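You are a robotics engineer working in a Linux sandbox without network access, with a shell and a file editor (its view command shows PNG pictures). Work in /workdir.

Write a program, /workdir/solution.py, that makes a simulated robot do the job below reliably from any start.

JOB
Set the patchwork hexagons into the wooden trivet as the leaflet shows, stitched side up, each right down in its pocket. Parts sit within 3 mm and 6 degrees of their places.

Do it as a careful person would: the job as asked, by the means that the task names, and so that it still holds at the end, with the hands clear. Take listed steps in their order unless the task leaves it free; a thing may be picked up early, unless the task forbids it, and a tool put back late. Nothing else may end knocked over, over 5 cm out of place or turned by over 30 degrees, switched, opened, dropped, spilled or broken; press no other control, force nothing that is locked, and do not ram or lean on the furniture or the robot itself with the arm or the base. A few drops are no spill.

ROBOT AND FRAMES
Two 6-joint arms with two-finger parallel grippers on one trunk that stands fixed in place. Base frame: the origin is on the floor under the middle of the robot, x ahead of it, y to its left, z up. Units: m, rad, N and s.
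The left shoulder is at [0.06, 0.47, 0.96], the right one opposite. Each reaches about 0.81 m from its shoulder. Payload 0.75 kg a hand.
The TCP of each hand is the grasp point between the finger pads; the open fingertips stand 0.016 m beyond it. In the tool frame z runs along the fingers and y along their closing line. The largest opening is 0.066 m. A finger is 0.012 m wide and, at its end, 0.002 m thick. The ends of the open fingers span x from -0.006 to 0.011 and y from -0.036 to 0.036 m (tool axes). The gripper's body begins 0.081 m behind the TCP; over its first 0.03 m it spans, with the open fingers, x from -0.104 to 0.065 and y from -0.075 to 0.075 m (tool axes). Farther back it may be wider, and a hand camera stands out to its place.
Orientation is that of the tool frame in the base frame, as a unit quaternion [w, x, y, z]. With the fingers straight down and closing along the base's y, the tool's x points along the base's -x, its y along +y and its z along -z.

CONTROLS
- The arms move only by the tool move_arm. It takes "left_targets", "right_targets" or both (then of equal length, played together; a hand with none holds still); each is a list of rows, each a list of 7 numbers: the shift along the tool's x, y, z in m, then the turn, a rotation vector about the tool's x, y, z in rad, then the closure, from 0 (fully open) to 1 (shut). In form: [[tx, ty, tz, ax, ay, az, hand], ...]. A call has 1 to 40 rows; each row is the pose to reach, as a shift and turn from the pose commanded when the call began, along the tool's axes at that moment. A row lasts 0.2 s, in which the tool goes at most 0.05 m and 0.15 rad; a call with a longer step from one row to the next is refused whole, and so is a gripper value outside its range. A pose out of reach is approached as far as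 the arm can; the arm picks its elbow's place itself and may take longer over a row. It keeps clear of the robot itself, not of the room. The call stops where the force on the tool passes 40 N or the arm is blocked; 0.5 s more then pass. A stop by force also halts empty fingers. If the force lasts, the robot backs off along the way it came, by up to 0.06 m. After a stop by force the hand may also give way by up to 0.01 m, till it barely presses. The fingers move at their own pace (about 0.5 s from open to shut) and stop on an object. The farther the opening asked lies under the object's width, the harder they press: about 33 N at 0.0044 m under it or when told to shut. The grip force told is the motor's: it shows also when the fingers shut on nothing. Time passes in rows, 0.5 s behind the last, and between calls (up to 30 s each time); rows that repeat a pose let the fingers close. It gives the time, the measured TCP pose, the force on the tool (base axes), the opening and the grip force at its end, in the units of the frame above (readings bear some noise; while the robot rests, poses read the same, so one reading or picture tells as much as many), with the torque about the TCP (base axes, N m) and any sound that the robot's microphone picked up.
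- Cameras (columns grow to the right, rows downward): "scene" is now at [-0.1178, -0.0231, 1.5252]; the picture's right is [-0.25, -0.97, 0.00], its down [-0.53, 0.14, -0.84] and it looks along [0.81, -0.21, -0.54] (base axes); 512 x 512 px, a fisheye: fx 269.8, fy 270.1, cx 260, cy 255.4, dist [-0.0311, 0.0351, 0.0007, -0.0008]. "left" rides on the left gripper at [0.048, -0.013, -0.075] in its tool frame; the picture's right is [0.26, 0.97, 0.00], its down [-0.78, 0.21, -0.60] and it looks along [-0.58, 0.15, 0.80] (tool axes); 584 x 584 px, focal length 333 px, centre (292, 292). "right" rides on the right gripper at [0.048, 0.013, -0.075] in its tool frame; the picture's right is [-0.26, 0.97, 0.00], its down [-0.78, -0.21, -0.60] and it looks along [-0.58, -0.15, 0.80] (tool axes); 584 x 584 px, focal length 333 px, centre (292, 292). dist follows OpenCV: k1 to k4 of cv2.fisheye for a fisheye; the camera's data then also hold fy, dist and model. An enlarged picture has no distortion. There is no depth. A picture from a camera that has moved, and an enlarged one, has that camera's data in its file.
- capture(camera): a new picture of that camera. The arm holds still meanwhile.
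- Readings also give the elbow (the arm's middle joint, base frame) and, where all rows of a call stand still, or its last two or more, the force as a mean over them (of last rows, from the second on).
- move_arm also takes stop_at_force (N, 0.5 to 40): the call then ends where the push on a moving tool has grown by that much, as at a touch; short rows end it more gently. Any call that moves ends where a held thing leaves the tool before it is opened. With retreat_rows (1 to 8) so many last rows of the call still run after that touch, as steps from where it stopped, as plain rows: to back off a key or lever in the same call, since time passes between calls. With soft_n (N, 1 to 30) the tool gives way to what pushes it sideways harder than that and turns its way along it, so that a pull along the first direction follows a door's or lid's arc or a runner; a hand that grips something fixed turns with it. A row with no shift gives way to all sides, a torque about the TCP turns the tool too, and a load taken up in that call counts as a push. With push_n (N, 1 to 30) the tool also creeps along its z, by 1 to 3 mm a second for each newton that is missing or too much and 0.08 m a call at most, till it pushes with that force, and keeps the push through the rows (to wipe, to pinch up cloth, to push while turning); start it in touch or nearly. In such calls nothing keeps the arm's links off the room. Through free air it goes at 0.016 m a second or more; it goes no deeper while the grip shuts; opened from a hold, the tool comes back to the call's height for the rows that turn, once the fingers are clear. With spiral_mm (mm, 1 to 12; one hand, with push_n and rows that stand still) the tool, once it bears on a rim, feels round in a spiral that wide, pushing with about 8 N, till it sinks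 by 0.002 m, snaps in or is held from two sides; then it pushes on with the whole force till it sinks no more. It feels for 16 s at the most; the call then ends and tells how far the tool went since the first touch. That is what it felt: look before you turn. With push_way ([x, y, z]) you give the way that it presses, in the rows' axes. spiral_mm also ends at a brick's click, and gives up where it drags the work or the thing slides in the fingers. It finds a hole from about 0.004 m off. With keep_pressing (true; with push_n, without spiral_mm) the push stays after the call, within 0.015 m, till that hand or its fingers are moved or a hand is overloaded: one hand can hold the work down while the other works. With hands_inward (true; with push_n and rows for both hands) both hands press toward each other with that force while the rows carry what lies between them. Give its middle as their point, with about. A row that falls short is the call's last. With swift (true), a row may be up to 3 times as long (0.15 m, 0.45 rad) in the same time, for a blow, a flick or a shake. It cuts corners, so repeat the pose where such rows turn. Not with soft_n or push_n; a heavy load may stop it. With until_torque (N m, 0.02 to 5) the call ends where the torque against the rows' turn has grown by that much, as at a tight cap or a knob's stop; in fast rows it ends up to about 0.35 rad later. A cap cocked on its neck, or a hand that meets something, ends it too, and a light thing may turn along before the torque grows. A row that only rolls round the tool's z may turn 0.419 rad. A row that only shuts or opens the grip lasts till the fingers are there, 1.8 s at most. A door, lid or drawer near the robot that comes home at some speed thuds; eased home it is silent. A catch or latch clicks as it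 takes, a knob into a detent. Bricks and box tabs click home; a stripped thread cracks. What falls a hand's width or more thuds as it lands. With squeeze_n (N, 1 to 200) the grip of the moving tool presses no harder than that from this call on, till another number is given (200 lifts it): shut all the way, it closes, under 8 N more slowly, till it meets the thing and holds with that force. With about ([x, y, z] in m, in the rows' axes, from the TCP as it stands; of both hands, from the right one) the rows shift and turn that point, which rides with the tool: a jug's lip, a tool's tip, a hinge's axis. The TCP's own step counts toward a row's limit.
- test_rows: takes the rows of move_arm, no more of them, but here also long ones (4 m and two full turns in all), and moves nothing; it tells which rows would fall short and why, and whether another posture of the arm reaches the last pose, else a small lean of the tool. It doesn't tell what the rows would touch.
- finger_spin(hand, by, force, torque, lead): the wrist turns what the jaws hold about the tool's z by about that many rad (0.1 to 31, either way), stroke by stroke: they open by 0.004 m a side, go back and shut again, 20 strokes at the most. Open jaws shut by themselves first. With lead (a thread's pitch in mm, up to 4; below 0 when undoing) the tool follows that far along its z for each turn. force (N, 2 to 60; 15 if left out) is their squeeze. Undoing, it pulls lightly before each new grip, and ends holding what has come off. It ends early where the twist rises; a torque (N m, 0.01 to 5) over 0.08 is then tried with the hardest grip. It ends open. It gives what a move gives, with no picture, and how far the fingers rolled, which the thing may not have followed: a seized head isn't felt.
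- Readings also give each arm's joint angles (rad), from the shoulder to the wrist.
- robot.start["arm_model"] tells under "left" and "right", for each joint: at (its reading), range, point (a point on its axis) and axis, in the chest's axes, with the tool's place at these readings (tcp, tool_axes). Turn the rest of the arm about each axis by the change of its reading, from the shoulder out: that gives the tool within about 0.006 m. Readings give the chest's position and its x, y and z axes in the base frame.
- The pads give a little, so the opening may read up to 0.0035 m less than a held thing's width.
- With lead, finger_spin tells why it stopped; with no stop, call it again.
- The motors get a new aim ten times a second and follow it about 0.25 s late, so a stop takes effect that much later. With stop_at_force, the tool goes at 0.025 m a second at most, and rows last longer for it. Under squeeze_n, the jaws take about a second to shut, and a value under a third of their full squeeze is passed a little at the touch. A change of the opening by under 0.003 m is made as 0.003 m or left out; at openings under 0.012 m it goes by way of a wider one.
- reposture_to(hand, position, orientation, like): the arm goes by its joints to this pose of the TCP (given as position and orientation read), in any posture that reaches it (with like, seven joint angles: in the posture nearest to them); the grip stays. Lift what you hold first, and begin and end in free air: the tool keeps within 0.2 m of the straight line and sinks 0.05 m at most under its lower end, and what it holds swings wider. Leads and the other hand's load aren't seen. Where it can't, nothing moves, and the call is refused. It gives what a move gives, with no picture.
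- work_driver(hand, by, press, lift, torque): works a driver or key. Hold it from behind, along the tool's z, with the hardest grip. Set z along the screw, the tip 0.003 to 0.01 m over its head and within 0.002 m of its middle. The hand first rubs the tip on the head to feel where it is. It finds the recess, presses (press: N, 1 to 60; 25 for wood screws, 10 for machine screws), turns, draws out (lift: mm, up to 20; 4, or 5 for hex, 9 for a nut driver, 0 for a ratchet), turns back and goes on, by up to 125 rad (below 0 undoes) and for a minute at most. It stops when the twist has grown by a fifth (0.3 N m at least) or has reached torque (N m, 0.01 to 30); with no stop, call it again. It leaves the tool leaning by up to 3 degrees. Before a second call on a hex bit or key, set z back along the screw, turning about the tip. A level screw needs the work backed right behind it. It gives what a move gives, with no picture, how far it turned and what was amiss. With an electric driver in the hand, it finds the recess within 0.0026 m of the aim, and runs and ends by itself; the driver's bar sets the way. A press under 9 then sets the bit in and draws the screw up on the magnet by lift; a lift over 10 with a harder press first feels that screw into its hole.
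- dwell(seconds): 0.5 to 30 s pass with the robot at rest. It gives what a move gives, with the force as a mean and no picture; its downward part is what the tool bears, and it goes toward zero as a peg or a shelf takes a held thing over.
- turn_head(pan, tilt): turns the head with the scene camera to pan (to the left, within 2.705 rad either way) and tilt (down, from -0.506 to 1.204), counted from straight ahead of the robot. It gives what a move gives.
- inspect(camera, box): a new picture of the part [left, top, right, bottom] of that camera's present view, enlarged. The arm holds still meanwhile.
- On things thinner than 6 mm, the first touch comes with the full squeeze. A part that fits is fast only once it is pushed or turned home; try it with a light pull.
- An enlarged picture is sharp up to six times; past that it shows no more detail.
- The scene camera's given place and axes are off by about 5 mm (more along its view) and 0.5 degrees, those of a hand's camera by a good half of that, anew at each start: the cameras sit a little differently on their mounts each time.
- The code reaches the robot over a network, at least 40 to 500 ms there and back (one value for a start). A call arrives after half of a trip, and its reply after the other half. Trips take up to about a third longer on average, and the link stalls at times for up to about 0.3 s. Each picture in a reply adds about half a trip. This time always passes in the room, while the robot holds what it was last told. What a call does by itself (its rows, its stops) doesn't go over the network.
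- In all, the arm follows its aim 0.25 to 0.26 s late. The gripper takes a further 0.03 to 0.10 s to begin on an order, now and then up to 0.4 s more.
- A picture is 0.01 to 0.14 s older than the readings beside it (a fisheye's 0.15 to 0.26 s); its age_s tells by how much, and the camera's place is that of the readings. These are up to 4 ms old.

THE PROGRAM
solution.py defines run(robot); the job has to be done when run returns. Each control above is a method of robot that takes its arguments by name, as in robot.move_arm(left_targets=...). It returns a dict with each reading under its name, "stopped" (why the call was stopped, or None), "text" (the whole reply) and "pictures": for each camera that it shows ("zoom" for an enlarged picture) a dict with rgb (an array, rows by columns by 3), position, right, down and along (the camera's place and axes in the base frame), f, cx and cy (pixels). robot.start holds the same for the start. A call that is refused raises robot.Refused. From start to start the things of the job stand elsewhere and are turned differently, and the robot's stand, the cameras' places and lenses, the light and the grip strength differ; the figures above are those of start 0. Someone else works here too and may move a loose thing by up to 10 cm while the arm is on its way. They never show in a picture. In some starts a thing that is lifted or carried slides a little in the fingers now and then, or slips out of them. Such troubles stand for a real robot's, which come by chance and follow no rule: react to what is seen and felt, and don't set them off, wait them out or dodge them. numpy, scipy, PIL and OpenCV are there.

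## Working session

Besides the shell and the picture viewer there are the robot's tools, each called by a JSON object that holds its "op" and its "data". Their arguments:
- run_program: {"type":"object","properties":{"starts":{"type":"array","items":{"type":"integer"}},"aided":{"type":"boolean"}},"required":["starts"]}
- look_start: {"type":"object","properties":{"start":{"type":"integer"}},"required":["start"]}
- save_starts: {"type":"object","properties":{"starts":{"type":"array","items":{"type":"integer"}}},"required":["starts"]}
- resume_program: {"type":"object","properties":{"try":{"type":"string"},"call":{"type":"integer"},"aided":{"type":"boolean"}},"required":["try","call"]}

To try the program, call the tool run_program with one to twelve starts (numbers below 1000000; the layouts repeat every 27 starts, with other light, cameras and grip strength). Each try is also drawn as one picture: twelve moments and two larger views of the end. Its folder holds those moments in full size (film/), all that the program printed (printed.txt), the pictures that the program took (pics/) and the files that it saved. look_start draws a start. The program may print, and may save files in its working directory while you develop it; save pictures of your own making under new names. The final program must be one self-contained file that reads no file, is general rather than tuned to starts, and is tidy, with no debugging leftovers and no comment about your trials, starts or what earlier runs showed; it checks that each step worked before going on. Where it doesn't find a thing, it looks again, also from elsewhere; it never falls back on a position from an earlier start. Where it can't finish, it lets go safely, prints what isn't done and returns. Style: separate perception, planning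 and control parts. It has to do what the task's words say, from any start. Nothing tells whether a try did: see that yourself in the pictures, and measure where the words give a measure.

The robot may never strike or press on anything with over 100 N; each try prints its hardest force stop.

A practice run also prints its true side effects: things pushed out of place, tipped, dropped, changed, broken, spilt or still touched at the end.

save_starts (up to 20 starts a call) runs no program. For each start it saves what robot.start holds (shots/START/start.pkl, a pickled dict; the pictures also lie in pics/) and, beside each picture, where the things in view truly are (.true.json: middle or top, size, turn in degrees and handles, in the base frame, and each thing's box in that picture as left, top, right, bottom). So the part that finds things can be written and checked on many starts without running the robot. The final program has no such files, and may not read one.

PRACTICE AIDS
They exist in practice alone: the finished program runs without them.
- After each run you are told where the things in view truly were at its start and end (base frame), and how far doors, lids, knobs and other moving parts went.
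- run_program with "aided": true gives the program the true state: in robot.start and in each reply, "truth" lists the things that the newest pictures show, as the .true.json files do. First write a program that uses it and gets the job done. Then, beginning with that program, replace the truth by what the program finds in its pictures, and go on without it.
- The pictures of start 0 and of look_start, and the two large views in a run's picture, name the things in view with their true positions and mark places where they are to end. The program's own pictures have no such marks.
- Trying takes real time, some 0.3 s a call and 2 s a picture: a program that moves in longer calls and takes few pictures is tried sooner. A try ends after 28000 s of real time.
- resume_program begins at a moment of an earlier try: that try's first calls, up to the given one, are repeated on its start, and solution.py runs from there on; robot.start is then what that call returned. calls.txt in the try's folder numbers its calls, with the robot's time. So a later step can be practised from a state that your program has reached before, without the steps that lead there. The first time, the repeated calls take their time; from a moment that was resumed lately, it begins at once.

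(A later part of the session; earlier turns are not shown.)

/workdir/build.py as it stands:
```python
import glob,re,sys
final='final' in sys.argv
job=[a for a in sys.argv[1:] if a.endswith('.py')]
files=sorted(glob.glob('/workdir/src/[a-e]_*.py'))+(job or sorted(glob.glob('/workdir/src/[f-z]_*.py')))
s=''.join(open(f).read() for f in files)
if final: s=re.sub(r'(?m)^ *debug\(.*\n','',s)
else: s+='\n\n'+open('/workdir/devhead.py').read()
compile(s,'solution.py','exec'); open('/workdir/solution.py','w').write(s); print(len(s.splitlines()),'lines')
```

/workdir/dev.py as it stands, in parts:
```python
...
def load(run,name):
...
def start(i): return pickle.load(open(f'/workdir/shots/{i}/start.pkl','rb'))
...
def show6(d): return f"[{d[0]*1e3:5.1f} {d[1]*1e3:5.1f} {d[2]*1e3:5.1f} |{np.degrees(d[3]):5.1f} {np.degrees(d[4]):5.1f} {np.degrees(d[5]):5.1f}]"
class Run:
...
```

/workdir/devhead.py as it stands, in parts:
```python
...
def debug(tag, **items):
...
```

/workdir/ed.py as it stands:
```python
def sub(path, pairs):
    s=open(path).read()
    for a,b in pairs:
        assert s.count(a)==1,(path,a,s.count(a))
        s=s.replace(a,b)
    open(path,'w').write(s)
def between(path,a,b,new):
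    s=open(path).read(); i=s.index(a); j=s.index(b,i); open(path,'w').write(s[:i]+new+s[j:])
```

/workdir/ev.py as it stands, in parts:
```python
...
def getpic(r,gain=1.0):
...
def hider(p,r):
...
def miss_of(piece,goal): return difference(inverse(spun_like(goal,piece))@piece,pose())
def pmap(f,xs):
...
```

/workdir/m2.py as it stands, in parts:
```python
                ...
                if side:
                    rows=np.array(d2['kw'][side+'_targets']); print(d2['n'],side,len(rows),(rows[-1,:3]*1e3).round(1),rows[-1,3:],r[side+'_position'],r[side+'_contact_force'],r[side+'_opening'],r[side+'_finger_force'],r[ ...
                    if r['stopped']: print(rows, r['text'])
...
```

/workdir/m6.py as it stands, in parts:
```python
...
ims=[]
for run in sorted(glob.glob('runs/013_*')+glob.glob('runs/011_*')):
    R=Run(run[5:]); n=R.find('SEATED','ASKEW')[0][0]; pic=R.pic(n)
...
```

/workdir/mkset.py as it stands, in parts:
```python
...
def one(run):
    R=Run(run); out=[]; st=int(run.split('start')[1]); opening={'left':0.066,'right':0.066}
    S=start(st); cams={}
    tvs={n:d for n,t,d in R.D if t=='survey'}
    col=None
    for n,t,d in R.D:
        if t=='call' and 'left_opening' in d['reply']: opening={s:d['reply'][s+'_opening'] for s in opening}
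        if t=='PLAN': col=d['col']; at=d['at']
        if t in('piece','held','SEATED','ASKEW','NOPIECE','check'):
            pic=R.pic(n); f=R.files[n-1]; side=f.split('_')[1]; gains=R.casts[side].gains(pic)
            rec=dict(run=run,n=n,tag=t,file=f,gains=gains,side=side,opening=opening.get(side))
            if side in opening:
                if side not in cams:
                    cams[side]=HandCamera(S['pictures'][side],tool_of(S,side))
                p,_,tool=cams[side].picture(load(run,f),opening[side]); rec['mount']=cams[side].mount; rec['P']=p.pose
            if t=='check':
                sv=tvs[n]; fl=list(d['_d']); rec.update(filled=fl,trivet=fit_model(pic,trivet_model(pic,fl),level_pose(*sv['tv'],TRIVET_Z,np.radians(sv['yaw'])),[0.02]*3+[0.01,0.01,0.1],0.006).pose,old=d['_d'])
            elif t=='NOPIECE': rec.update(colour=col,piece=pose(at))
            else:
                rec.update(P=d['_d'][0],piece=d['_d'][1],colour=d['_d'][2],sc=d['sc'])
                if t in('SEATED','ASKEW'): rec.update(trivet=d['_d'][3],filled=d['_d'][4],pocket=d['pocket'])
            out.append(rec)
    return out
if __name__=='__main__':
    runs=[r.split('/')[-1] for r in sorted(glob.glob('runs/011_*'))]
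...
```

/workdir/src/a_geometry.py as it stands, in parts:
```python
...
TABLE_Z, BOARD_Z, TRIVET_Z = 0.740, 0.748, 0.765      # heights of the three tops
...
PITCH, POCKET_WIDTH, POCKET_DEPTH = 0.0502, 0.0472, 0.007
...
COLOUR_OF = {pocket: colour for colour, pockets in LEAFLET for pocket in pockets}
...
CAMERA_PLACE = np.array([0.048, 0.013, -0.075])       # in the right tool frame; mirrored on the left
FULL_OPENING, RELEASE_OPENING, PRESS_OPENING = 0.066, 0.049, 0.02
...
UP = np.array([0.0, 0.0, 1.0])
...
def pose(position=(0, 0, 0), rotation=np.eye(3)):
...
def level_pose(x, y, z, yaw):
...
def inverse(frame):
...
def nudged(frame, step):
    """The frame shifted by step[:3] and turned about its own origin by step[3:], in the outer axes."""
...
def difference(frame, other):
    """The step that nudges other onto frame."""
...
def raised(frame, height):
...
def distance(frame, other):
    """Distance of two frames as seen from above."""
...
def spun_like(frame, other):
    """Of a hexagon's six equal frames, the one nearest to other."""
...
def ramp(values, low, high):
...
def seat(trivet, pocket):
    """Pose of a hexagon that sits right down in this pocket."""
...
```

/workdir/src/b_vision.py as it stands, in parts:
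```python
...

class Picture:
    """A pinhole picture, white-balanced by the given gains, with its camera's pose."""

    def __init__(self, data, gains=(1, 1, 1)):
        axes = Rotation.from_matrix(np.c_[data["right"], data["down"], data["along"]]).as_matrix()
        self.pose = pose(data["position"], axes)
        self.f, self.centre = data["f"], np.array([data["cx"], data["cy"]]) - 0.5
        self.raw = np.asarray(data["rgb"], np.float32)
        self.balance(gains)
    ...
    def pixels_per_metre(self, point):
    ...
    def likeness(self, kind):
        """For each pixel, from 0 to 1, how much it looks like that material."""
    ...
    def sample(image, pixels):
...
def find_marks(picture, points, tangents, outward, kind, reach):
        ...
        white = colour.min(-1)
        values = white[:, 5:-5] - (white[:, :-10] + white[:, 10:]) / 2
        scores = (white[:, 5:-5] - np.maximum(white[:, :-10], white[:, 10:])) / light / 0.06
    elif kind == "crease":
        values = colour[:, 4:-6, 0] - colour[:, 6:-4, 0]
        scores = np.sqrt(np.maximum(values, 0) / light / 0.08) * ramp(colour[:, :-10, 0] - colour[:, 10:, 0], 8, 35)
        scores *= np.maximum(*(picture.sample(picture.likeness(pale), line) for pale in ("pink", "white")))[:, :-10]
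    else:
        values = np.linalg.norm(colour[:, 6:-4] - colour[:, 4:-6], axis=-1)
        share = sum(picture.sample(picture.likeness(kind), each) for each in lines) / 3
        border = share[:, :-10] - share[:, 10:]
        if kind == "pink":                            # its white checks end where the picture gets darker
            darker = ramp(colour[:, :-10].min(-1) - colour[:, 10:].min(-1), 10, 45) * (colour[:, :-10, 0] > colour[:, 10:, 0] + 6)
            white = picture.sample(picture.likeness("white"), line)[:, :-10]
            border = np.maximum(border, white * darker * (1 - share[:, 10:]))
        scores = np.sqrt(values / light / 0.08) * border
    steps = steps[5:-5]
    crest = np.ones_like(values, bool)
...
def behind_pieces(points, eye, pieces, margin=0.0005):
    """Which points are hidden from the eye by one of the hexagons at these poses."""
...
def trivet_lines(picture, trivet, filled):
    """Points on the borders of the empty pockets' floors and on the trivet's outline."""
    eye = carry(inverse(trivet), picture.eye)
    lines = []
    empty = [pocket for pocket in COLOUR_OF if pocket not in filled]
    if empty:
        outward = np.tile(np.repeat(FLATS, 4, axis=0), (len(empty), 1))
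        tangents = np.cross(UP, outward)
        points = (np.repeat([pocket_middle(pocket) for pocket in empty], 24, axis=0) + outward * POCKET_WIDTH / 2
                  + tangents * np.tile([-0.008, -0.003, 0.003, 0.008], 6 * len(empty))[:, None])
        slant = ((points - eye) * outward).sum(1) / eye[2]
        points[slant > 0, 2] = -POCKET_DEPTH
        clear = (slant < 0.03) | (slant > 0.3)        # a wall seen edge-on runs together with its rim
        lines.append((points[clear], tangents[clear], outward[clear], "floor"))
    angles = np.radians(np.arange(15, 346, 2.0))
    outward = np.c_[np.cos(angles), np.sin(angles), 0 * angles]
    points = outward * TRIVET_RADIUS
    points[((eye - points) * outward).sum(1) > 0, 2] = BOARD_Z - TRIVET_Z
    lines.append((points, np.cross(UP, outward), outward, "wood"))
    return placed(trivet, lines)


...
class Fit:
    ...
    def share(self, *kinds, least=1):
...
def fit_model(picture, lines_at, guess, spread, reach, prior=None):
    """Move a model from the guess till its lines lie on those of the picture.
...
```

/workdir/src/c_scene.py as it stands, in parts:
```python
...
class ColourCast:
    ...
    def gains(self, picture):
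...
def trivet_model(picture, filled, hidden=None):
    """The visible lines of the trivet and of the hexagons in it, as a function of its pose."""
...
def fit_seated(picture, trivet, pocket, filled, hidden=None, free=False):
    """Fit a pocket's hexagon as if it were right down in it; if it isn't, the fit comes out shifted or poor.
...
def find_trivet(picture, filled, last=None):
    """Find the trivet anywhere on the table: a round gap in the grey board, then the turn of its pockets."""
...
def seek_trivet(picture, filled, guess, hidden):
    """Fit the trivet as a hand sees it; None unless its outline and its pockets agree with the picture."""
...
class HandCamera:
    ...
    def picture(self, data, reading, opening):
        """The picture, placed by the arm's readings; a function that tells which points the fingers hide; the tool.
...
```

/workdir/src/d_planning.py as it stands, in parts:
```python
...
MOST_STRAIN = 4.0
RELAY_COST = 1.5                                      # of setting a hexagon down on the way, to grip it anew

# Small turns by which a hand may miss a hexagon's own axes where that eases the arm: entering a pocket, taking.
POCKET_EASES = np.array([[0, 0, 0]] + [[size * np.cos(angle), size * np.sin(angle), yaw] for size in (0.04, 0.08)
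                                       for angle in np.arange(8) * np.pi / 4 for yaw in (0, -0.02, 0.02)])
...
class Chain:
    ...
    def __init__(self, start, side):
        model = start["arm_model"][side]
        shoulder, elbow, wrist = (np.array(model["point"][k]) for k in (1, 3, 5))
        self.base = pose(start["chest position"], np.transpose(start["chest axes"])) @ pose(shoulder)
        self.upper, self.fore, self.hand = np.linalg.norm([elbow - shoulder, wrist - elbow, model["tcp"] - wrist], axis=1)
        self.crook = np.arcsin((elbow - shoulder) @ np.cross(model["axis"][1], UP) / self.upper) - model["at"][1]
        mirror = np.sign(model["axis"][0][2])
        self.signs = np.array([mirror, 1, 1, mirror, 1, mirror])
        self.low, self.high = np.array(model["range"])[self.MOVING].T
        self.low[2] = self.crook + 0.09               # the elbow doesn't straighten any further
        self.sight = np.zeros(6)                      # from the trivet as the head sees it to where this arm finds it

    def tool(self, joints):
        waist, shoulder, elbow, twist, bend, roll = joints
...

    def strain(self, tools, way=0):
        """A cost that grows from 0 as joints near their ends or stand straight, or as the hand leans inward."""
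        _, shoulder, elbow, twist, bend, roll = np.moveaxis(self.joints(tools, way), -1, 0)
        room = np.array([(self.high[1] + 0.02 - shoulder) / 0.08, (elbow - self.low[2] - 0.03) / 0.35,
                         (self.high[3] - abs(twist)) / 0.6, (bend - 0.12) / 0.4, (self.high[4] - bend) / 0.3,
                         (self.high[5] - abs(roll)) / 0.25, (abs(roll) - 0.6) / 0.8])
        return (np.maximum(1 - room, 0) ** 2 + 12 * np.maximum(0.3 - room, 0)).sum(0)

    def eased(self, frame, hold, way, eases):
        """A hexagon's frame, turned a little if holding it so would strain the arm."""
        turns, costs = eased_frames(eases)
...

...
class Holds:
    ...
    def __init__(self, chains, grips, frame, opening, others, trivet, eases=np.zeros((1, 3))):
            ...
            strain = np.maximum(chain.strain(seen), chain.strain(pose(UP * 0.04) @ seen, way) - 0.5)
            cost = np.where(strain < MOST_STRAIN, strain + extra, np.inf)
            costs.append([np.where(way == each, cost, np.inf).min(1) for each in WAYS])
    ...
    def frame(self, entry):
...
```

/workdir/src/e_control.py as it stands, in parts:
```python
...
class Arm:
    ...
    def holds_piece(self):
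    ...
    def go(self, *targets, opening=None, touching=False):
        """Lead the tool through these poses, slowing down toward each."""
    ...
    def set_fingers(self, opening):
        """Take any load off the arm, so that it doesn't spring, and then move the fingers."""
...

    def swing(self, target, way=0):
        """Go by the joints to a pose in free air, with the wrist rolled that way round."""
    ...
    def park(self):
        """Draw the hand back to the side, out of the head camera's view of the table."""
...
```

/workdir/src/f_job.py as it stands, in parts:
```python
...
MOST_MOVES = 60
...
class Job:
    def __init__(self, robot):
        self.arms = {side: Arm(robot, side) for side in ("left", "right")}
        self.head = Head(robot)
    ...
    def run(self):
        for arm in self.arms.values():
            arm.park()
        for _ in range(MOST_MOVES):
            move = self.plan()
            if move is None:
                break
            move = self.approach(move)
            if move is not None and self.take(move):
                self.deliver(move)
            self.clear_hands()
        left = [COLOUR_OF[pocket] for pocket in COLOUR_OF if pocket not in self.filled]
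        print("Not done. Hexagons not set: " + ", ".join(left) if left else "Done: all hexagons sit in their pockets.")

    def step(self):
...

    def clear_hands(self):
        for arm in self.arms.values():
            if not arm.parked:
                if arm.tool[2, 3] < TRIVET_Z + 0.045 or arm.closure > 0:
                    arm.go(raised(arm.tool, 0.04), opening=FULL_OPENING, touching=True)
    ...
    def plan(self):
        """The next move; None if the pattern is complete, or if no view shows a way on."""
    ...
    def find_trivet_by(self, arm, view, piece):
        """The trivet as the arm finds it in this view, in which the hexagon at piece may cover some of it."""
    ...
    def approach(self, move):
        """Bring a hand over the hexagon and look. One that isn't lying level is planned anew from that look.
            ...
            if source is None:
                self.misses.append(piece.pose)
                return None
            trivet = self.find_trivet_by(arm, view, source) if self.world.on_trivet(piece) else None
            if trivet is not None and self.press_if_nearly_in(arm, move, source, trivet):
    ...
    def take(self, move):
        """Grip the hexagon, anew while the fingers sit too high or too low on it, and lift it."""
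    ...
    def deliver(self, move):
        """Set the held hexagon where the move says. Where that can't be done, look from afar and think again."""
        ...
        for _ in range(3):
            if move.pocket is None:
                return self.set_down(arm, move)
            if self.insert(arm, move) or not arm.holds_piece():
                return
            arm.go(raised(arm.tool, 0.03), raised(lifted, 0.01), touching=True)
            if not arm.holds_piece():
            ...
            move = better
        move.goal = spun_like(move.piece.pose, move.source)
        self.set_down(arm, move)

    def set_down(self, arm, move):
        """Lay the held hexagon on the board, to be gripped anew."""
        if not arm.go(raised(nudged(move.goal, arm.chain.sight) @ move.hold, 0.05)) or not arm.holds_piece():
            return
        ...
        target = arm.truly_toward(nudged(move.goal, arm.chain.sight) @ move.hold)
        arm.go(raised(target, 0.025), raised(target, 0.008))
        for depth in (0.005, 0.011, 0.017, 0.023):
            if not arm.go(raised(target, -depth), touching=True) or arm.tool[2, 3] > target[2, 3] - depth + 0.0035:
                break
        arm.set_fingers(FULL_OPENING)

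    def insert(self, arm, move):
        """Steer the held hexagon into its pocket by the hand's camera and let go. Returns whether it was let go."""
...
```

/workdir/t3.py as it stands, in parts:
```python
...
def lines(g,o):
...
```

View /workdir/my/a.png

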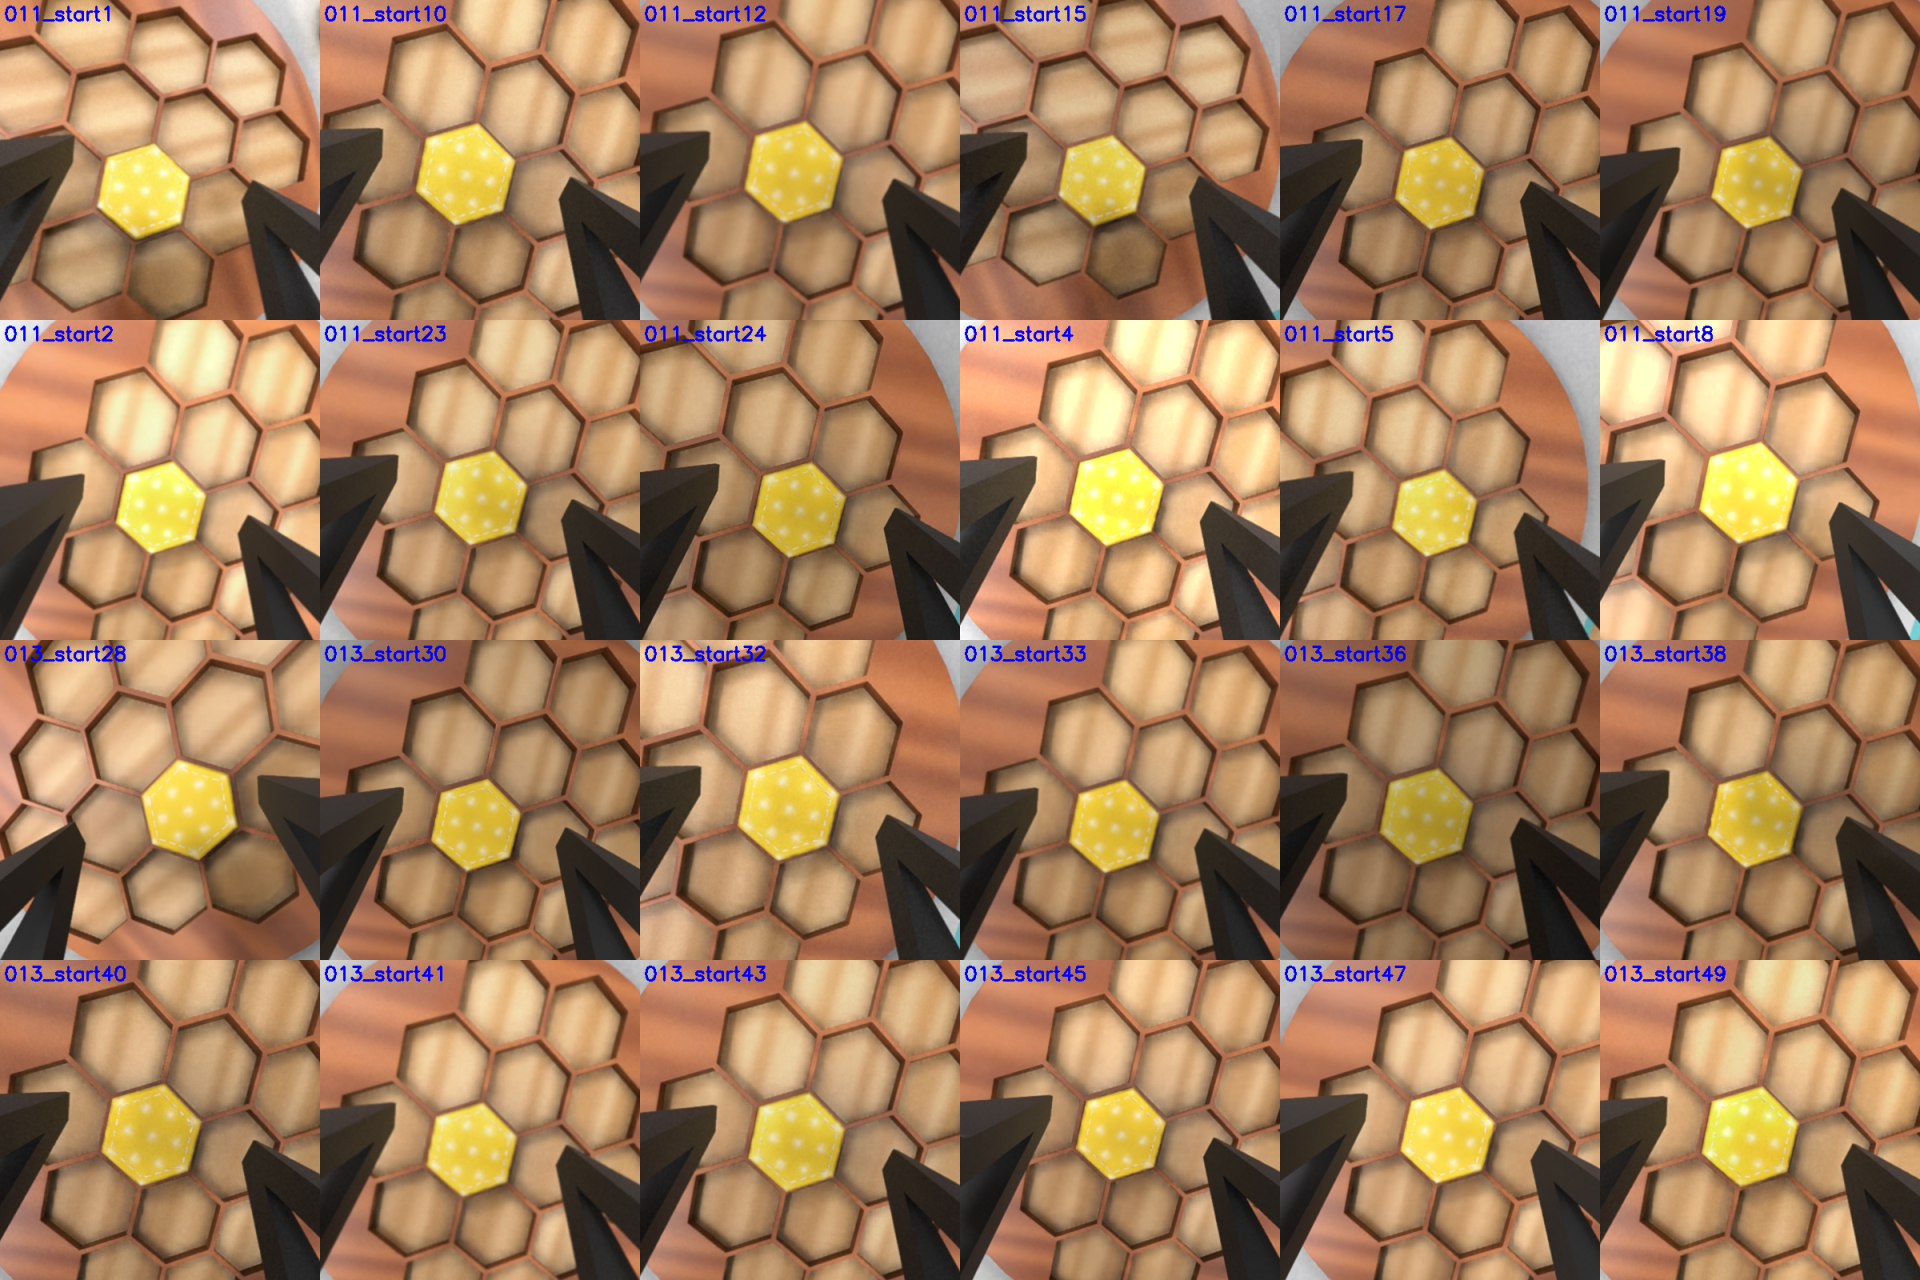

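```bash
cd /workdir && export OMP_NUM_THREADS=1; nproc; cp -r src src_v3; cat > mk13.py <<'EOF'
from dev import *
from multiprocessing import Pool
def one(run):
    R=Run(run); out=[]; opening={'left':0.066,'right':0.066}; tool={}
    tvs={n:d for n,t,d in R.D if t=='survey'}; filled=[]
    for i,(n,t,d) in enumerate(R.D):
        if t=='call' and 'left_opening' in d['reply']: opening={s:d['reply'][s+'_opening'] for s in opening}
        if t in('set','SEATED','ASKEW','check','survey'):
            pic=R.pic(n); f=R.files[n-1]; side=f.split('_')[1]
            if t=='survey' and any(t2=='check' and n2==n for n2,t2,_ in R.D): f=R.files[n-2]; pic=R.pic(n-1)
            rec=dict(run=run,n=n,tag=t,file=f,gains=R.casts[side].gains(pic),side=side,opening=opening.get(side))
            if side in opening:
                rec['mount']=pose(CAMERA_PLACE*[1,1 if side=='right' else -1,1],Rotation.from_matrix(np.c_[[0.26,0.97,0],[-0.78,0.21,-0.6],[-0.58,0.15,0.8]] if side=='left' else np.c_[[-0.26,0.97,0],[-0.78,-0.21,-0.6],[-0.58,-0.15,0.8]]).as_matrix())
                m=[d2['d'] for n2,t2,d2 in R.D[:i] if t2=='mount' and R.files[n2-1].split('_')[1]==side]
                if m: v=np.array(m[-1].replace('|',' ').strip('[]').replace('-',' -').split(),float); rec['mount']=inverse(nudged(pose(),np.r_[v[:3]/1e3,np.radians(v[3:])]))@rec['mount']
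                rec.update(P=d['_d'][0],piece=d['_d'][1],colour=d['_d'][2],trivet=d['_d'][3],filled=d['_d'][4],pocket=d.get('pocket'))
                rec['last']=t=='set' and [t2 for _,t2,_ in R.D[i+1:] if t2 in('set','SEATED','ASKEW','survey')][:1]==['SEATED']
                if t=='SEATED': filled=filled+[d['pocket']]
            else:
                sv=tvs[n]
                if t=='check': filled=list(d['_d'])
                rec.update(filled=list(filled),trivet=level_pose(*sv['tv'],TRIVET_Z,np.radians(sv['yaw'])))
            out.append(rec)
        if t=='UNSEAT': filled=[p for p in filled if p not in d['pockets']]
    return out
if __name__=='__main__':
    runs=[r.split('/')[-1] for r in sorted(glob.glob('runs/013_*')+glob.glob('runs/011_*'))]
    with Pool(3) as p: D=sum(p.map(one,runs),[])
    pickle.dump(D,open('set013.pkl','wb')); print(len(D))
EOF
time python mk13.py
cat > e3.py <<'EOF'
from ev import *
D=pickle.load(open('set013.pkl','rb'))
def hand(r):
    p=getpic(r); h=hider(p,r); hid=lambda pts:h(pts)|behind_pieces(pts,p.eye,[r['piece']],0.001)
    rng=np.random.default_rng(r['n']); fits=[]
    for k in range(2):
        g=nudged(r['trivet'],rng.normal(0,1,6)*[0.005,0.005,0.005,0.035,0.035,0.02]); fits.append(seek_trivet(p,r['filled'],g,hid))
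    if any(f is None for f in fits): return r,None
    pk=min(COLOUR_OF,key=lambda k:distance(seat(r['trivet'],k),r['piece']))
    ms=[miss_of(r['piece'],seat(f.pose,pk)) for f in fits]
    return r,ms,fits[0].score,{k:fits[0].share(k) for k,v in fits[0].marks.items() if len(v)>10}
sel=[r for r in D if r['side']!='zoom' and r['side'] in('left','right')]
sel=[r for r in sel if len(r['filled'])<3 and (r['run'][:3]=='013' or r['last'])]+[r for r in sel if len(r['filled'])>=3 and r['last'] and r['run'][:3]=='013']
res=pmap(hand,sel)
print(len(res),'none',[(x[0]['run'],x[0]['n']) for x in res if x[1] is None]); res=[x for x in res if x[1] is not None]
for name,ok in (('few',lambda r:len(r['filled'])<3),('many',lambda r:len(r['filled'])>=3)):
    X=[x for x in res if ok(x[0])]
    print(name,len(X),'spread',np.percentile([np.linalg.norm((x[1][0]-x[1][1])[:3])*1e3 for x in X],[50,90,97,100]).round(2),'score',np.percentile([x[2] for x in X],[0,10,50]).round(2),{k:np.percentile([x[3][k] for x in X if k in x[3]],[10,50]).round(2).tolist() for k in('floor','foot','brink','wood') if any(k in x[3] for x in X)})
    M=np.array([m for x in X if x[0]['last'] for m in x[1]])
    print('   in pocket: xy',np.percentile(np.hypot(M[:,0],M[:,1])*1e3,[50,90,97,100]).round(2),'z',np.percentile(M[:,2]*1e3,[0,10,50,90,100]).round(2))
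for x in res:
    if np.linalg.norm((x[1][0]-x[1][1])[:3])>0.002: print(x[0]['run'],x[0]['n'],len(x[0]['filled']),show6(x[1][0]),show6(x[1][1]),round(x[2],2))
EOF
time python e3.py
```

```text
1
2448
315 none [('011_start5', 25), ('013_start33', 28), ('013_start43', 16), ('013_start49', 12)]
few 186 spread [0.01 0.59 4.38 7.3 ] score [0.32 0.52 0.62] {'floor': [0.29, 0.44], 'wood': [0.92, 0.97]}
   in pocket: xy [0.52 0.96 1.2  3.55] z [-6.17 -1.53  2.41  4.41  4.95]
many 125 spread [0.01 0.06 0.21 0.72] score [0.5  0.55 0.6 ] {'floor': [0.2, 0.36], 'wood': [0.87, 0.94]}
   in pocket: xy [0.5  0.83 1.08 1.66] z [0.25 1.23 2.47 4.18 4.99]
011_start17 10 0 [ -0.4   0.3   2.5 | -0.4   0.5   0.0] [  0.2  -0.0  -1.8 | -2.2   0.7   0.0] 0.61
011_start2 8 0 [  0.3   0.1   2.0 | -0.7   0.5  -0.1] [  0.4   0.9  -2.6 | -3.1   0.6   0.2] 0.52
011_start8 19 1 [  0.0  -0.5   2.3 |  0.1   0.3  -0.1] [  0.2  -0.8  -1.9 | -1.7   0.3  -0.2] 0.63
013_start28 6 0 [ 19.8  -2.2  35.4 | -0.4   0.4   0.8] [ 17.1  -5.4  32.3 |  0.4  -1.9  -0.2] 0.59
013_start28 22 1 [  1.6  -0.7   7.6 | -0.9   2.6  -0.0] [  0.4  -4.0   6.9 |  2.9   0.0  -0.2] 0.36
013_start30 8 0 [ -0.2  -0.4   3.5 |  0.1   0.0  -0.2] [  0.6  -0.8  -0.7 | -1.6   0.6  -0.2] 0.58
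013_start32 8 0 [ -0.5  -0.1   2.0 | -0.6   0.1  -0.1] [  0.1  -1.2  -2.2 | -2.1   0.0  -0.5] 0.61
013_start32 16 1 [  0.7  -4.1   6.0 |  2.8  -1.4   0.3] [  0.2  -0.1  11.5 | -0.4   0.3   0.1] 0.35
013_start33 8 0 [ -0.0  -2.2  10.7 |  0.9   1.0   0.7] [  0.8  -2.1   6.5 | -1.0   1.7   0.6] 0.53
013_start36 11 0 [ -0.0  -0.3   1.7 |  0.0  -0.3  -0.1] [  0.8  -0.7  -2.8 | -1.9   0.2  -0.1] 0.56
013_start38 8 0 [  0.0  -0.5   1.2 |  0.5   0.2   0.3] [  0.1  -0.4  -6.1 |  0.5   0.1   0.2] 0.51
013_start38 25 2 [ -0.2  -4.0  32.6 | -0.2   0.8  -0.0] [ -3.0  -1.7  32.1 | -1.9  -1.5   0.1] 0.59
013_start40 12 0 [ -0.4   0.4  -4.8 | -0.5   0.1  -0.4] [  0.4  -0.7  -1.6 | -1.9   0.6  -0.6] 0.48
013_start43 6 0 [ -2.3   5.0  31.2 | -1.6   2.2   0.7] [ -1.4   4.2  28.5 |  0.2   2.9   0.6] 0.59
013_start43 8 0 [  0.1  -0.1   1.9 | -0.4   0.3   0.0] [  1.0  -0.6  -2.4 | -2.2   0.7  -0.2] 0.57
real	2m18.163s
user	4m24.744s
sys	0m4.743s

real	1m0.027s
user	1m54.613s
sys	0m3.179s
```

```bash
cd /workdir && export OMP_NUM_THREADS=1; cat > p1.py <<'EOF'
from ed import *
sub('src/b_vision.py',[
('''    else:
        values = np.linalg.norm(colour[:, 6:-4]''','''    elif kind in ("foot", "brink"):                   # of a pocket's wall, which is darker than the floor and the top
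        shade = np.log(colour.mean(-1) + 20) * (1 if kind == "foot" else -1)
        values = shade[:, 4:-6] - shade[:, 6:-4]
        wood = picture.sample(picture.likeness("wood"), line)
        scores = np.sqrt(np.maximum(values, 0) / 0.12) * ramp(shade[:, :-10] - shade[:, 10:], 0.05, 0.3)
        scores *= np.minimum(wood[:, :-10], wood[:, 10:])
    else:
        values = np.linalg.norm(colour[:, 6:-4]'''),
('''        points[slant > 0, 2] = -POCKET_DEPTH
        clear = (slant < 0.03) | (slant > 0.3)        # a wall seen edge-on runs together with its rim
        lines.append((points[clear], tangents[clear], outward[clear], "floor"))
''','''        wall = slant * POCKET_DEPTH * picture.pixels_per_metre(trivet[:3, 3])     # its width in the picture
        for kind, depth, clear in (("floor", 0, slant < 0.03), ("foot", POCKET_DEPTH, wall > WALLMIN), ("brink", 0, wall > WALLMIN)):
            lines.append((points[clear] - UP * depth, tangents[clear], outward[clear], kind))
'''),
('class Picture:','WALLMIN=3\nclass Picture:')])
EOF
python p1.py; time python e3.py
```

```text
315 none []
few 190 spread [0.   0.01 0.02 0.46] score [0.66 0.76 0.85] {'floor': [0.69, 0.77], 'foot': [0.77, 0.9], 'brink': [0.85, 0.94], 'wood': [0.94, 0.97]}
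   in pocket: xy [0.49 0.69 0.9  1.17] z [-0.32  1.11  2.59  4.64  6.19]
many 125 spread [0.01 0.04 0.1  0.72] score [0.52 0.57 0.64] {'floor': [0.58, 0.74], 'foot': [0.65, 0.82], 'brink': [0.58, 0.78], 'wood': [0.88, 0.94]}
   in pocket: xy [0.47 0.76 1.04 1.54] z [0.31 1.2  2.43 4.07 4.99]
real	0m52.117s
user	1m38.823s
sys	0m2.954s
```

```bash
cd /workdir && export OMP_NUM_THREADS=1; cat > e4.py <<'EOF'
from ev import *
D=pickle.load(open('set013.pkl','rb'))
def sv(r):
    p=getpic(r); f=find_trivet(p,r['filled']); d=difference(f.pose,r['trivet']); d[5]=(d[5]+np.pi/2)%np.pi-np.pi/2
    return r,d,f.score,{k:f.share(k) for k,v in f.marks.items() if len(v)>10}
def ck(r):
    p=getpic(r); tv=fit_model(p,trivet_model(p,r['filled']),r['trivet'],[0.02]*3+[0.01,0.01,0.1],0.006).pose
    return r,[(pk,miss_of(fit_seated(p,tv,pk,r['filled']).pose,seat(tv,pk))) for pk in r['filled']],difference(tv,r['trivet'])
S=[r for r in D if r['tag']=='survey' and (len(r['filled'])<2 or r['run'][:3]=='013' and r['n']%3==0)]
res=pmap(sv,S)
print(len(res),'xy',np.percentile([np.hypot(*x[1][:2])*1e3 for x in res],[50,90,100]).round(2),'yaw',np.degrees(np.percentile([abs(x[1][5]) for x in res],[50,90,100])).round(2),'score',np.percentile([x[2] for x in res],[0,10,50]).round(2),{k:np.percentile([x[3][k] for x in res if k in x[3]],[10,50]).round(2).tolist() for k in('floor','foot','brink','wood') if any(k in x[3] for x in res)})
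for x in res:
    if np.hypot(*x[1][:2])>0.003: print(x[0]['run'],x[0]['n'],len(x[0]['filled']),show6(x[1]),round(x[2],2))
res=pmap(ck,[r for r in D if r['tag']=='check' and r['run'][:3]=='013' and r['run']!='013_start45' and (len(r['filled'])<4 or r['n']%3==0)])
for name,ok in (('few',lambda r:len(r['filled'])<4),('many',lambda r:len(r['filled'])>=4)):
    M=np.array([m for x in res if ok(x[0]) for _,m in x[1]]); print(name,len(M),np.percentile(np.hypot(M[:,0],M[:,1])*1e3,[50,90,99,100]).round(2),'mean',(M.mean(0)[:2]*1e3).round(2))
EOF
time python e4.py; mv src src_new; cp -r src_v3 src; python e4.py; rm -r src; mv src_new src
```

```text
132 xy [0.37 1.48 2.74] yaw [0.08 0.31 1.3 ] score [0.46 0.54 0.65] {'floor': [0.31, 0.48], 'wood': [0.66, 0.88]}
few 88 [0.47 0.62 0.71 0.72] mean [-0.03  0.12]
many 391 [0.36 0.57 0.74 0.8 ] mean [0.07 0.05]
132 xy [0.01 0.04 0.95] yaw [0.03 0.05 0.97] score [0.46 0.55 0.67] {'floor': [0.42, 0.63], 'wood': [0.65, 0.88]}
few 88 [0.45 0.63 0.72 0.72] mean [-0.01  0.13]
many 391 [0.35 0.57 0.73 0.8 ] mean [0.06 0.05]
real	0m28.102s
user	0m51.862s
sys	0m1.971s
```

```bash
cd /workdir && export OMP_NUM_THREADS=1; sed -i 's/("foot", POCKET_DEPTH, wall > WALLMIN), ("brink", 0, wall > WALLMIN)/("foot", POCKET_DEPTH, slant > 0.2), ("brink", 0, wall > 3)/; /^WALLMIN/d' src/b_vision.py; python e4.py; python e3.py
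```

```text
132 xy [0.21 0.69 1.55] yaw [0.06 0.23 1.41] score [0.4  0.48 0.6 ] {'floor': [0.31, 0.49], 'foot': [0.29, 0.4], 'wood': [0.65, 0.88]}
few 88 [0.49 0.63 0.71 0.73] mean [-0.03  0.12]
many 391 [0.36 0.57 0.73 0.78] mean [0.07 0.05]
315 none []
few 190 spread [0.   0.01 0.02 0.44] score [0.66 0.76 0.85] {'floor': [0.69, 0.77], 'foot': [0.79, 0.91], 'brink': [0.85, 0.94], 'wood': [0.94, 0.97]}
   in pocket: xy [0.49 0.68 0.9  1.17] z [-0.32  1.11  2.6   4.64  6.19]
many 125 spread [0.01 0.04 0.1  0.72] score [0.52 0.58 0.64] {'floor': [0.57, 0.74], 'foot': [0.74, 0.84], 'brink': [0.58, 0.77], 'wood': [0.88, 0.94]}
   in pocket: xy [0.47 0.76 1.04 1.54] z [0.31 1.2  2.43 4.07 4.99]
```

```bash
cd /workdir && export OMP_NUM_THREADS=1; cat > p2.py <<'EOF'
from ed import *
sub('src/b_vision.py',[
('''        wall = slant * POCKET_DEPTH * picture.pixels_per_metre(trivet[:3, 3])     # its width in the picture
        for kind, depth, clear in (("floor", 0, slant < 0.03), ("foot", POCKET_DEPTH, slant > 0.2), ("brink", 0, wall > 3)):
            lines.append((points[clear] - UP * depth, tangents[clear], outward[clear], kind))
''','''        near, far = slant < 0.03, slant > 0.2         # between them, a wall is seen edge-on
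        for kind, depth, clear in (("floor", 0, near), ("foot", POCKET_DEPTH, far), ("brink", 0, far)):
            lines.append((points[clear] - UP * depth, tangents[clear], outward[clear], kind))
'''),
('"""Points on the borders of the empty pockets\' floors and on the trivet\'s outline."""','"""Points on the empty pockets\' near rims and far walls, and on the trivet\'s outline."""')])
EOF
python p2.py; python e4.py; python e3.py
```

```text
132 xy [0.34 0.79 1.32] yaw [0.06 0.21 1.27] score [0.41 0.46 0.57] {'floor': [0.31, 0.48], 'foot': [0.29, 0.4], 'brink': [0.27, 0.38], 'wood': [0.65, 0.88]}
few 88 [0.49 0.64 0.72 0.73] mean [-0.03  0.13]
many 391 [0.36 0.57 0.74 0.82] mean [0.07 0.05]
315 none []
few 190 spread [0.   0.01 0.02 0.1 ] score [0.66 0.76 0.85] {'floor': [0.69, 0.77], 'foot': [0.79, 0.91], 'brink': [0.87, 0.94], 'wood': [0.94, 0.97]}
   in pocket: xy [0.48 0.68 0.9  1.17] z [-0.32  1.11  2.6   4.65  6.19]
many 125 spread [0.01 0.04 0.11 0.72] score [0.52 0.58 0.65] {'floor': [0.57, 0.74], 'foot': [0.74, 0.83], 'brink': [0.62, 0.8], 'wood': [0.88, 0.94]}
   in pocket: xy [0.47 0.76 1.04 1.54] z [0.31 1.2  2.43 4.07 4.99]
```

```bash
cd /workdir && export OMP_NUM_THREADS=1; cat > p3.py <<'EOF'
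from ed import *
sub('src/d_planning.py',[
('''RELAY_COST = 1.5                                      # of setting a hexagon down on the way, to grip it anew
''','''RELAY_COST = 1.5                                      # of setting a hexagon down on the way, to grip it anew
FAILURE_COST = 0.7                                    # of each earlier failure with the hand held the same way
BODY_EDGE = np.array([0.18, 0.91])                    # x and z of the upper front edge of the robot's own body
'''),
('''        self.sight = np.zeros(6)                      # from the trivet as the head sees it to where this arm finds it
''','''        self.sight = np.zeros(6)                      # from the trivet as the head sees it to where this arm finds it
        self.failures = []                            # poses of the tool at which taking or setting has failed
'''),
('''    def strain(self, tools, way=0):
        """A cost that grows from 0 as joints near their ends or stand straight, or as the hand leans inward."""
''','''    def clearance(self, tools):
        """How far the wrist and the fingers stay from the robot's own body."""
        beyond = np.maximum((tools @ [0, 0, -self.hand, 1])[..., [0, 2]] - BODY_EDGE, 0)
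        return np.minimum(np.linalg.norm(beyond, axis=-1), tools[..., 0, 3] - BODY_EDGE[0]) - 0.058

    def strain(self, tools, way=0):
        """A cost that grows from 0 as joints near their ends or stand straight, or the hand leans inward or nears the body."""
'''),
('''(abs(roll) - 0.6) / 0.8])''','''(abs(roll) - 0.6) / 0.8, self.clearance(tools) / 0.04])'''),
('''    def eased(self, frame, hold, way, eases):''','''    def doubt(self, tools):
        """The cost of the failures that this arm has had at poses like these."""
        gaps = np.linalg.norm(tools[..., None, :, :] - np.reshape(self.failures, (-1, 4, 4)), axis=-2)
        return FAILURE_COST * (gaps < [0.35, 0.35, 0.35, 0.03]).all(-1).sum(-1)

    def eased(self, frame, hold, way, eases):'''),
('strain + extra, np.inf)','strain + extra + chain.doubt(seen[:, :1]), np.inf)'),
])
sub('src/e_control.py',[
('''    def swing(self, target, way=0):''','''    def lay_down(self, start):
        """Go down from this pose in small steps till the held hexagon rests on something, and let go."""
        for depth in np.arange(0.005, 0.12, 0.006):
            if not self.go(raised(start, -depth), touching=True) or self.tool[2, 3] > start[2, 3] - depth + 0.0035:
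                break
        self.set_fingers(FULL_OPENING)

    def swing(self, target, way=0):''')])
sub('src/f_job.py',[
('''        self.arms = {side''','''        self.robot = robot
        self.arms = {side'''),
('''        for arm in self.arms.values():
            arm.park()
        for _ in range(MOST_MOVES):
            move = self.plan()
            if move is None:
                break
            move = self.approach(move)
            if move is not None and self.take(move):
                self.deliver(move)
            self.clear_hands()
''','''        for _ in range(MOST_MOVES):
            try:
                self.clear_hands()
                move = self.plan()
                if move is None:
                    break
                self.carry_out(move)
            except self.robot.Refused as refusal:
                print("The robot refused a call:", refusal)
        self.clear_hands()
'''),
('''    def clear_hands(self):
        for arm in self.arms.values():
            if not arm.parked:
''','''    def carry_out(self, move):
        move = self.approach(move)
        if move is not None:
            if self.take(move):
                self.deliver(move)
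            else:
                self.note_failure(move, move.source)

    def note_failure(self, move, frame):
        """Make the planner prefer another grip or arm for a hexagon at this pose."""
        debug("FAILURE", side=move.side, at=frame[:3, 3])
        self.arms[move.side].chain.failures.append(frame @ move.hold)

    def clear_hands(self):
        for arm in self.arms.values():
            if arm.holds_piece():
                arm.lay_down(arm.tool)
            if not arm.parked:
'''),
('''                self.misses.append(piece.pose)
''','''                self.misses.append(piece.pose)
                self.note_failure(move, guess)
'''),
('''            if move.pocket is None:
                return self.set_down(arm, move)
            if self.insert(arm, move) or not arm.holds_piece():
                return
''','''            place = self.set_down if move.pocket is None else self.insert
            if place(arm, move) or not arm.holds_piece():
                return
            self.note_failure(move, move.goal)
'''),
('''        move.goal = spun_like(move.piece.pose, move.source)
        self.set_down(arm, move)
''','''        arm.lay_down(raised(move.source @ move.hold, 0.012))
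'''),
('''        """Lay the held hexagon on the board, to be gripped anew."""
''','''        """Lay the held hexagon on the board, to be gripped anew. Returns whether it was let go."""
'''),
('''or not arm.holds_piece():
            return
        self.find_trivet_by(arm, *self''','''or not arm.holds_piece():
            return False
        self.find_trivet_by(arm, *self'''),
('''        arm.go(raised(target, 0.025), raised(target, 0.008))
        for depth in (0.005, 0.011, 0.017, 0.023):
            if not arm.go(raised(target, -depth), touching=True) or arm.tool[2, 3] > target[2, 3] - depth + 0.0035:
                break
        arm.set_fingers(FULL_OPENING)
''','''        if not arm.go(raised(target, 0.025), raised(target, 0.008)):
            return False
        arm.lay_down(target)
        return True
'''),
])
EOF
python p3.py; python t4.py > my/t4new.txt; mv src src_new; cp -r src_v3 src; python t4.py > my/t4old.txt; rm -r src; mv src_new src; paste -d'\n' my/t4old.txt my/t4new.txt | cut -c1-170
```

```text
0 [0.56 0.05] rR40:1.9* pR28:1.8* bL33:1.0 2.6
0 [0.56 0.05] rR40:1.9* pR28:1.8* bL33:1.0 2.8
1 [ 0.56 -0.06] yL40:1.9* pL28:1.9* bL42:0.7 bR42:1.3 2.3
1 [ 0.56 -0.06] yL40:1.9* pL28:1.9* bL42:0.7 bR42:1.3 2.5
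2 [0.51 0.05] rR40:0.7 0.7
2 [0.51 0.05] rR40:0.7 0.8
3 [0.46 0.15] rR33:1.6* bL22:0.8 gL22:0.7 1.5
3 [0.46 0.15] rR33:1.6* bL22:0.8 gL22:0.7 1.7
4 [0.51 0.09] rR37:2.3* bL22:0.7 gL22:0.7 1.6
4 [0.51 0.09] rR37:2.3* bL22:0.7 gL22:0.7 1.7
5 [0.56 0.05] rR40:2.5* bL33:0.8 1.5
5 [0.56 0.05] rR40:2.5* bL33:0.8 1.5
6 [0.51 0.1 ] rR37:1.6* bL28:0.7 1.5
6 [0.51 0.1 ] rR37:1.6* bL28:0.7 1.5
7 [0.51 0.05] rR40:0.7 0.8
7 [0.51 0.05] rR40:0.7 0.8
8 [0.55 0.04] rR37:1.6* bL33:1.0 1.6
8 [0.55 0.04] rR37:1.6* bL33:1.0 1.7
9 [0.52 0.1 ] rR37:1.7* bL22:0.7 1.8
9 [0.52 0.1 ] rR37:1.7* bL28:0.8 1.9
10 [0.51 0.1 ] rR28:1.5* 1.5
10 [0.51 0.1 ] rR28:1.5* 1.6
11 [0.51 0.1 ] rR28:1.5* bL22:0.7 1.7
11 [0.51 0.1 ] rR28:1.5* bL22:0.7 1.8
12 [0.51 0.1 ] rR42:1.9* 1.5
12 [0.51 0.1 ] rR42:1.9* 1.5
13 [0.51 0.08] rR28:1.5* 1.4
13 [0.51 0.08] rR28:1.5* 1.5
14 [0.51 0.05] rR40:0.7 0.7
14 [0.51 0.05] rR40:0.7 0.8
15 [0.56 0.  ] yL40:1.8* pL40:0.9 1.4
15 [0.56 0.  ] yL40:1.8* pL40:0.9 1.5
16 [0.46 0.05] bL22:0.7 gL22:0.9 0.7
16 [0.46 0.05] bL22:0.7 gL22:0.9 0.8
17 [0.51 0.1 ] rR28:1.5* pR28:1.8* 2.8
17 [0.51 0.1 ] rR28:1.5* pR28:1.8* 3.2
18 [0.46 0.1 ] rR28:1.5* bL22:0.8 gL22:1.2 1.6
18 [0.46 0.1 ] rR28:1.6* bL22:0.8 gL22:1.2 1.9
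19 [0.51 0.05] rR40:1.2 0.7
19 [0.51 0.05] rR40:1.2 0.9
20 [0.51 0.  ]  0.8
20 [0.51 0.  ]  0.8
21 [0.51 0.  ]  0.7
21 [0.51 0.  ]  0.8
22 [0.46 0.13] rR28:1.5* bL22:0.8 gL22:0.8 1.7
22 [0.46 0.13] rR28:1.5* bL22:0.8 gL22:0.8 1.8
23 [0.52 0.09] rR37:1.7* gL28:0.7 1.3
23 [0.52 0.09] rR37:1.7* gL28:0.7 1.4
24 [0.56 0.05] yL37:1.0 rR40:1.9* bL33:0.8 1.3
24 [0.56 0.05] yL37:1.0 rR40:1.9* bL33:0.8 1.5
25 [0.51 0.1 ] rR28:1.5* 1.5
25 [0.51 0.1 ] rR28:1.5* 1.7
26 [0.51 0.04]  0.7
26 [0.51 0.04]  0.8
```

```bash
cd /workdir && export OMP_NUM_THREADS=1; cat > m7.py <<'EOF'
from dev import *
for run in sorted(glob.glob('runs/013_*')+glob.glob('runs/011_*')):
    R=Run(run[5:]); prev=None; plan=None; held=False
    for n,t,d in R.D:
        if t=='PLAN': plan=d; held=False
        if t=='held': held=True
        if t=='survey':
            cur=d['_d']
            if prev is not None:
                for c,p,l in cur:
                    if all(c2!=c or distance(p,p2)>0.02 for c2,p2,_ in prev):
                        gone=[p2 for c2,p2,_ in prev if c2==c and all(c3!=c or distance(p2,p3)>0.02 for c3,p3,_ in cur)]
                        if not(held and plan['col']==c and plan['pocket'] is None):
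                            print(run[5:],n,c,[g[:2,3].round(3) for g in gone],'->',p[:2,3].round(3),'level' if l else '','HELD' if held and plan['col']==c else '','tv',d['tv'].round(2),round(float(np.linalg.norm(p[:2,3]-d['tv'])),3))
            prev=cur
EOF
python m7.py | cut -c1-170
```

```text
011_start1 5 yellow [array([0.608, 0.122])] -> [0.614 0.172] level  tv [ 0.56 -0.06] 0.243
011_start1 118 blue [array([ 0.378, -0.166])] -> [ 0.618 -0.107]  HELD tv [ 0.57 -0.07] 0.067
011_start12 65 pink [array([ 0.619, -0.214])] -> [0.435 0.11 ]  HELD tv [0.51 0.1 ] 0.072
011_start15 32 yellow [array([0.701, 0.159])] -> [0.769 0.163]  HELD tv [ 0.54 -0.01] 0.285
011_start15 35 yellow [array([0.769, 0.163])] -> [ 0.417 -0.136] level HELD tv [ 0.54 -0.01] 0.177
011_start15 52 red [array([ 0.545, -0.282])] -> [0.727 0.357]   tv [ 0.54 -0.01] 0.413
011_start15 52 blue [array([ 0.506, -0.187])] -> [0.816 0.471] level  tv [ 0.54 -0.01] 0.555
011_start15 62 red [array([0.727, 0.357])] -> [ 0.546 -0.282] level  tv [ 0.54 -0.01] 0.272
011_start15 62 blue [array([0.816, 0.471])] -> [ 0.506 -0.187] level  tv [ 0.54 -0.01] 0.181
011_start15 62 green [] -> [ 0.587 -0.197] level  tv [ 0.54 -0.01] 0.192
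011_start15 104 pink [array([ 0.625, -0.424])] -> [0.47  0.002]  HELD tv [ 0.55 -0.  ] 0.081
011_start15 112 pink [array([0.51, 0.15])] -> [0.597 0.188] level  tv [ 0.55 -0.  ] 0.198
011_start17 108 blue [array([0.589, 0.37 ])] -> [0.642 0.399] level HELD tv [0.5 0.1] 0.327
011_start19 75 pink [array([0.463, 0.231])] -> [0.573 0.048]  HELD tv [0.51 0.05] 0.067
011_start19 104 pink [array([0.573, 0.048])] -> [0.844 0.204]  HELD tv [0.51 0.05] 0.372
011_start19 133 pink [] -> [0.584 0.046]  HELD tv [0.5  0.05] 0.079
011_start19 188 blue [array([ 0.467, -0.139])] -> [0.843 0.536] level HELD tv [0.51 0.05] 0.591
011_start19 211 green [] -> [ 0.55  -0.138] level  tv [0.51 0.05] 0.195
011_start19 237 green [array([ 0.551, -0.138])] -> [ 0.618 -0.147] level HELD tv [0.51 0.05] 0.228
011_start2 93 pink [] -> [0.421 0.061]   tv [0.5  0.06] 0.08
011_start2 118 pink [] -> [0.421 0.062]   tv [0.5  0.06] 0.08
011_start23 71 pink [array([ 0.625, -0.207])] -> [0.438 0.091]  HELD tv [0.51 0.09] 0.072
011_start24 129 green [array([ 0.603, -0.136])] -> [ 0.687 -0.108] level  tv [0.55 0.06] 0.215
011_start4 5 yellow [array([0.539, 0.28 ])] -> [0.543 0.343] level  tv [0.49 0.09] 0.256
011_start4 74 blue [array([0.332, 0.338]), array([0.603, 0.354])] -> [0.805 0.018]   tv [0.5 0.1] 0.316
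011_start4 74 green [array([0.473, 0.393]), array([0.365, 0.405])] -> [0.846 0.108]   tv [0.5 0.1] 0.345
011_start4 74 green [array([0.473, 0.393]), array([0.365, 0.405])] -> [0.831 0.037]   tv [0.5 0.1] 0.337
011_start4 77 pink [] -> [0.785 0.007]  HELD tv [0.49 0.09] 0.303
011_start4 77 blue [array([0.805, 0.018])] -> [0.603 0.36 ] level  tv [0.49 0.09] 0.286
011_start4 77 blue [array([0.805, 0.018])] -> [0.332 0.344]   tv [0.49 0.09] 0.298
011_start4 77 green [array([0.846, 0.108]), array([0.831, 0.037])] -> [0.473 0.399]   tv [0.49 0.09] 0.305
011_start4 77 green [array([0.846, 0.108]), array([0.831, 0.037])] -> [0.365 0.411]   tv [0.49 0.09] 0.342
011_start8 102 blue [array([0.661, 0.325])] -> [0.623 0.257] level  tv [0.55 0.05] 0.221
011_start8 169 green [array([0.464, 0.359])] -> [0.528 0.142]  HELD tv [0.56 0.05] 0.096
011_start8 191 green [array([ 0.46 , -0.264])] -> [0.531 0.141]  HELD tv [0.56 0.05] 0.091
013_start28 7 yellow [array([0.599, 0.109])] -> [ 0.523 -0.074]  HELD tv [ 0.55 -0.07] 0.03
013_start36 5 yellow [array([0.565, 0.28 ])] -> [0.628 0.253] level  tv [0.52 0.09] 0.194
013_start40 6 yellow [array([0.542, 0.264])] -> [0.498 0.076]  HELD tv [0.49 0.08] 0.007
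013_start43 63 blue [array([ 0.343, -0.138])] -> [ 0.369 -0.191] level  tv [0.46 0.05] 0.259
013_start49 10 yellow [array([0.576, 0.327])] -> [0.637 0.353]  HELD tv [0.45 0.14] 0.286
```

```bash
cd /workdir && python mkres.py "[]"
```

```text
1426 lines
```

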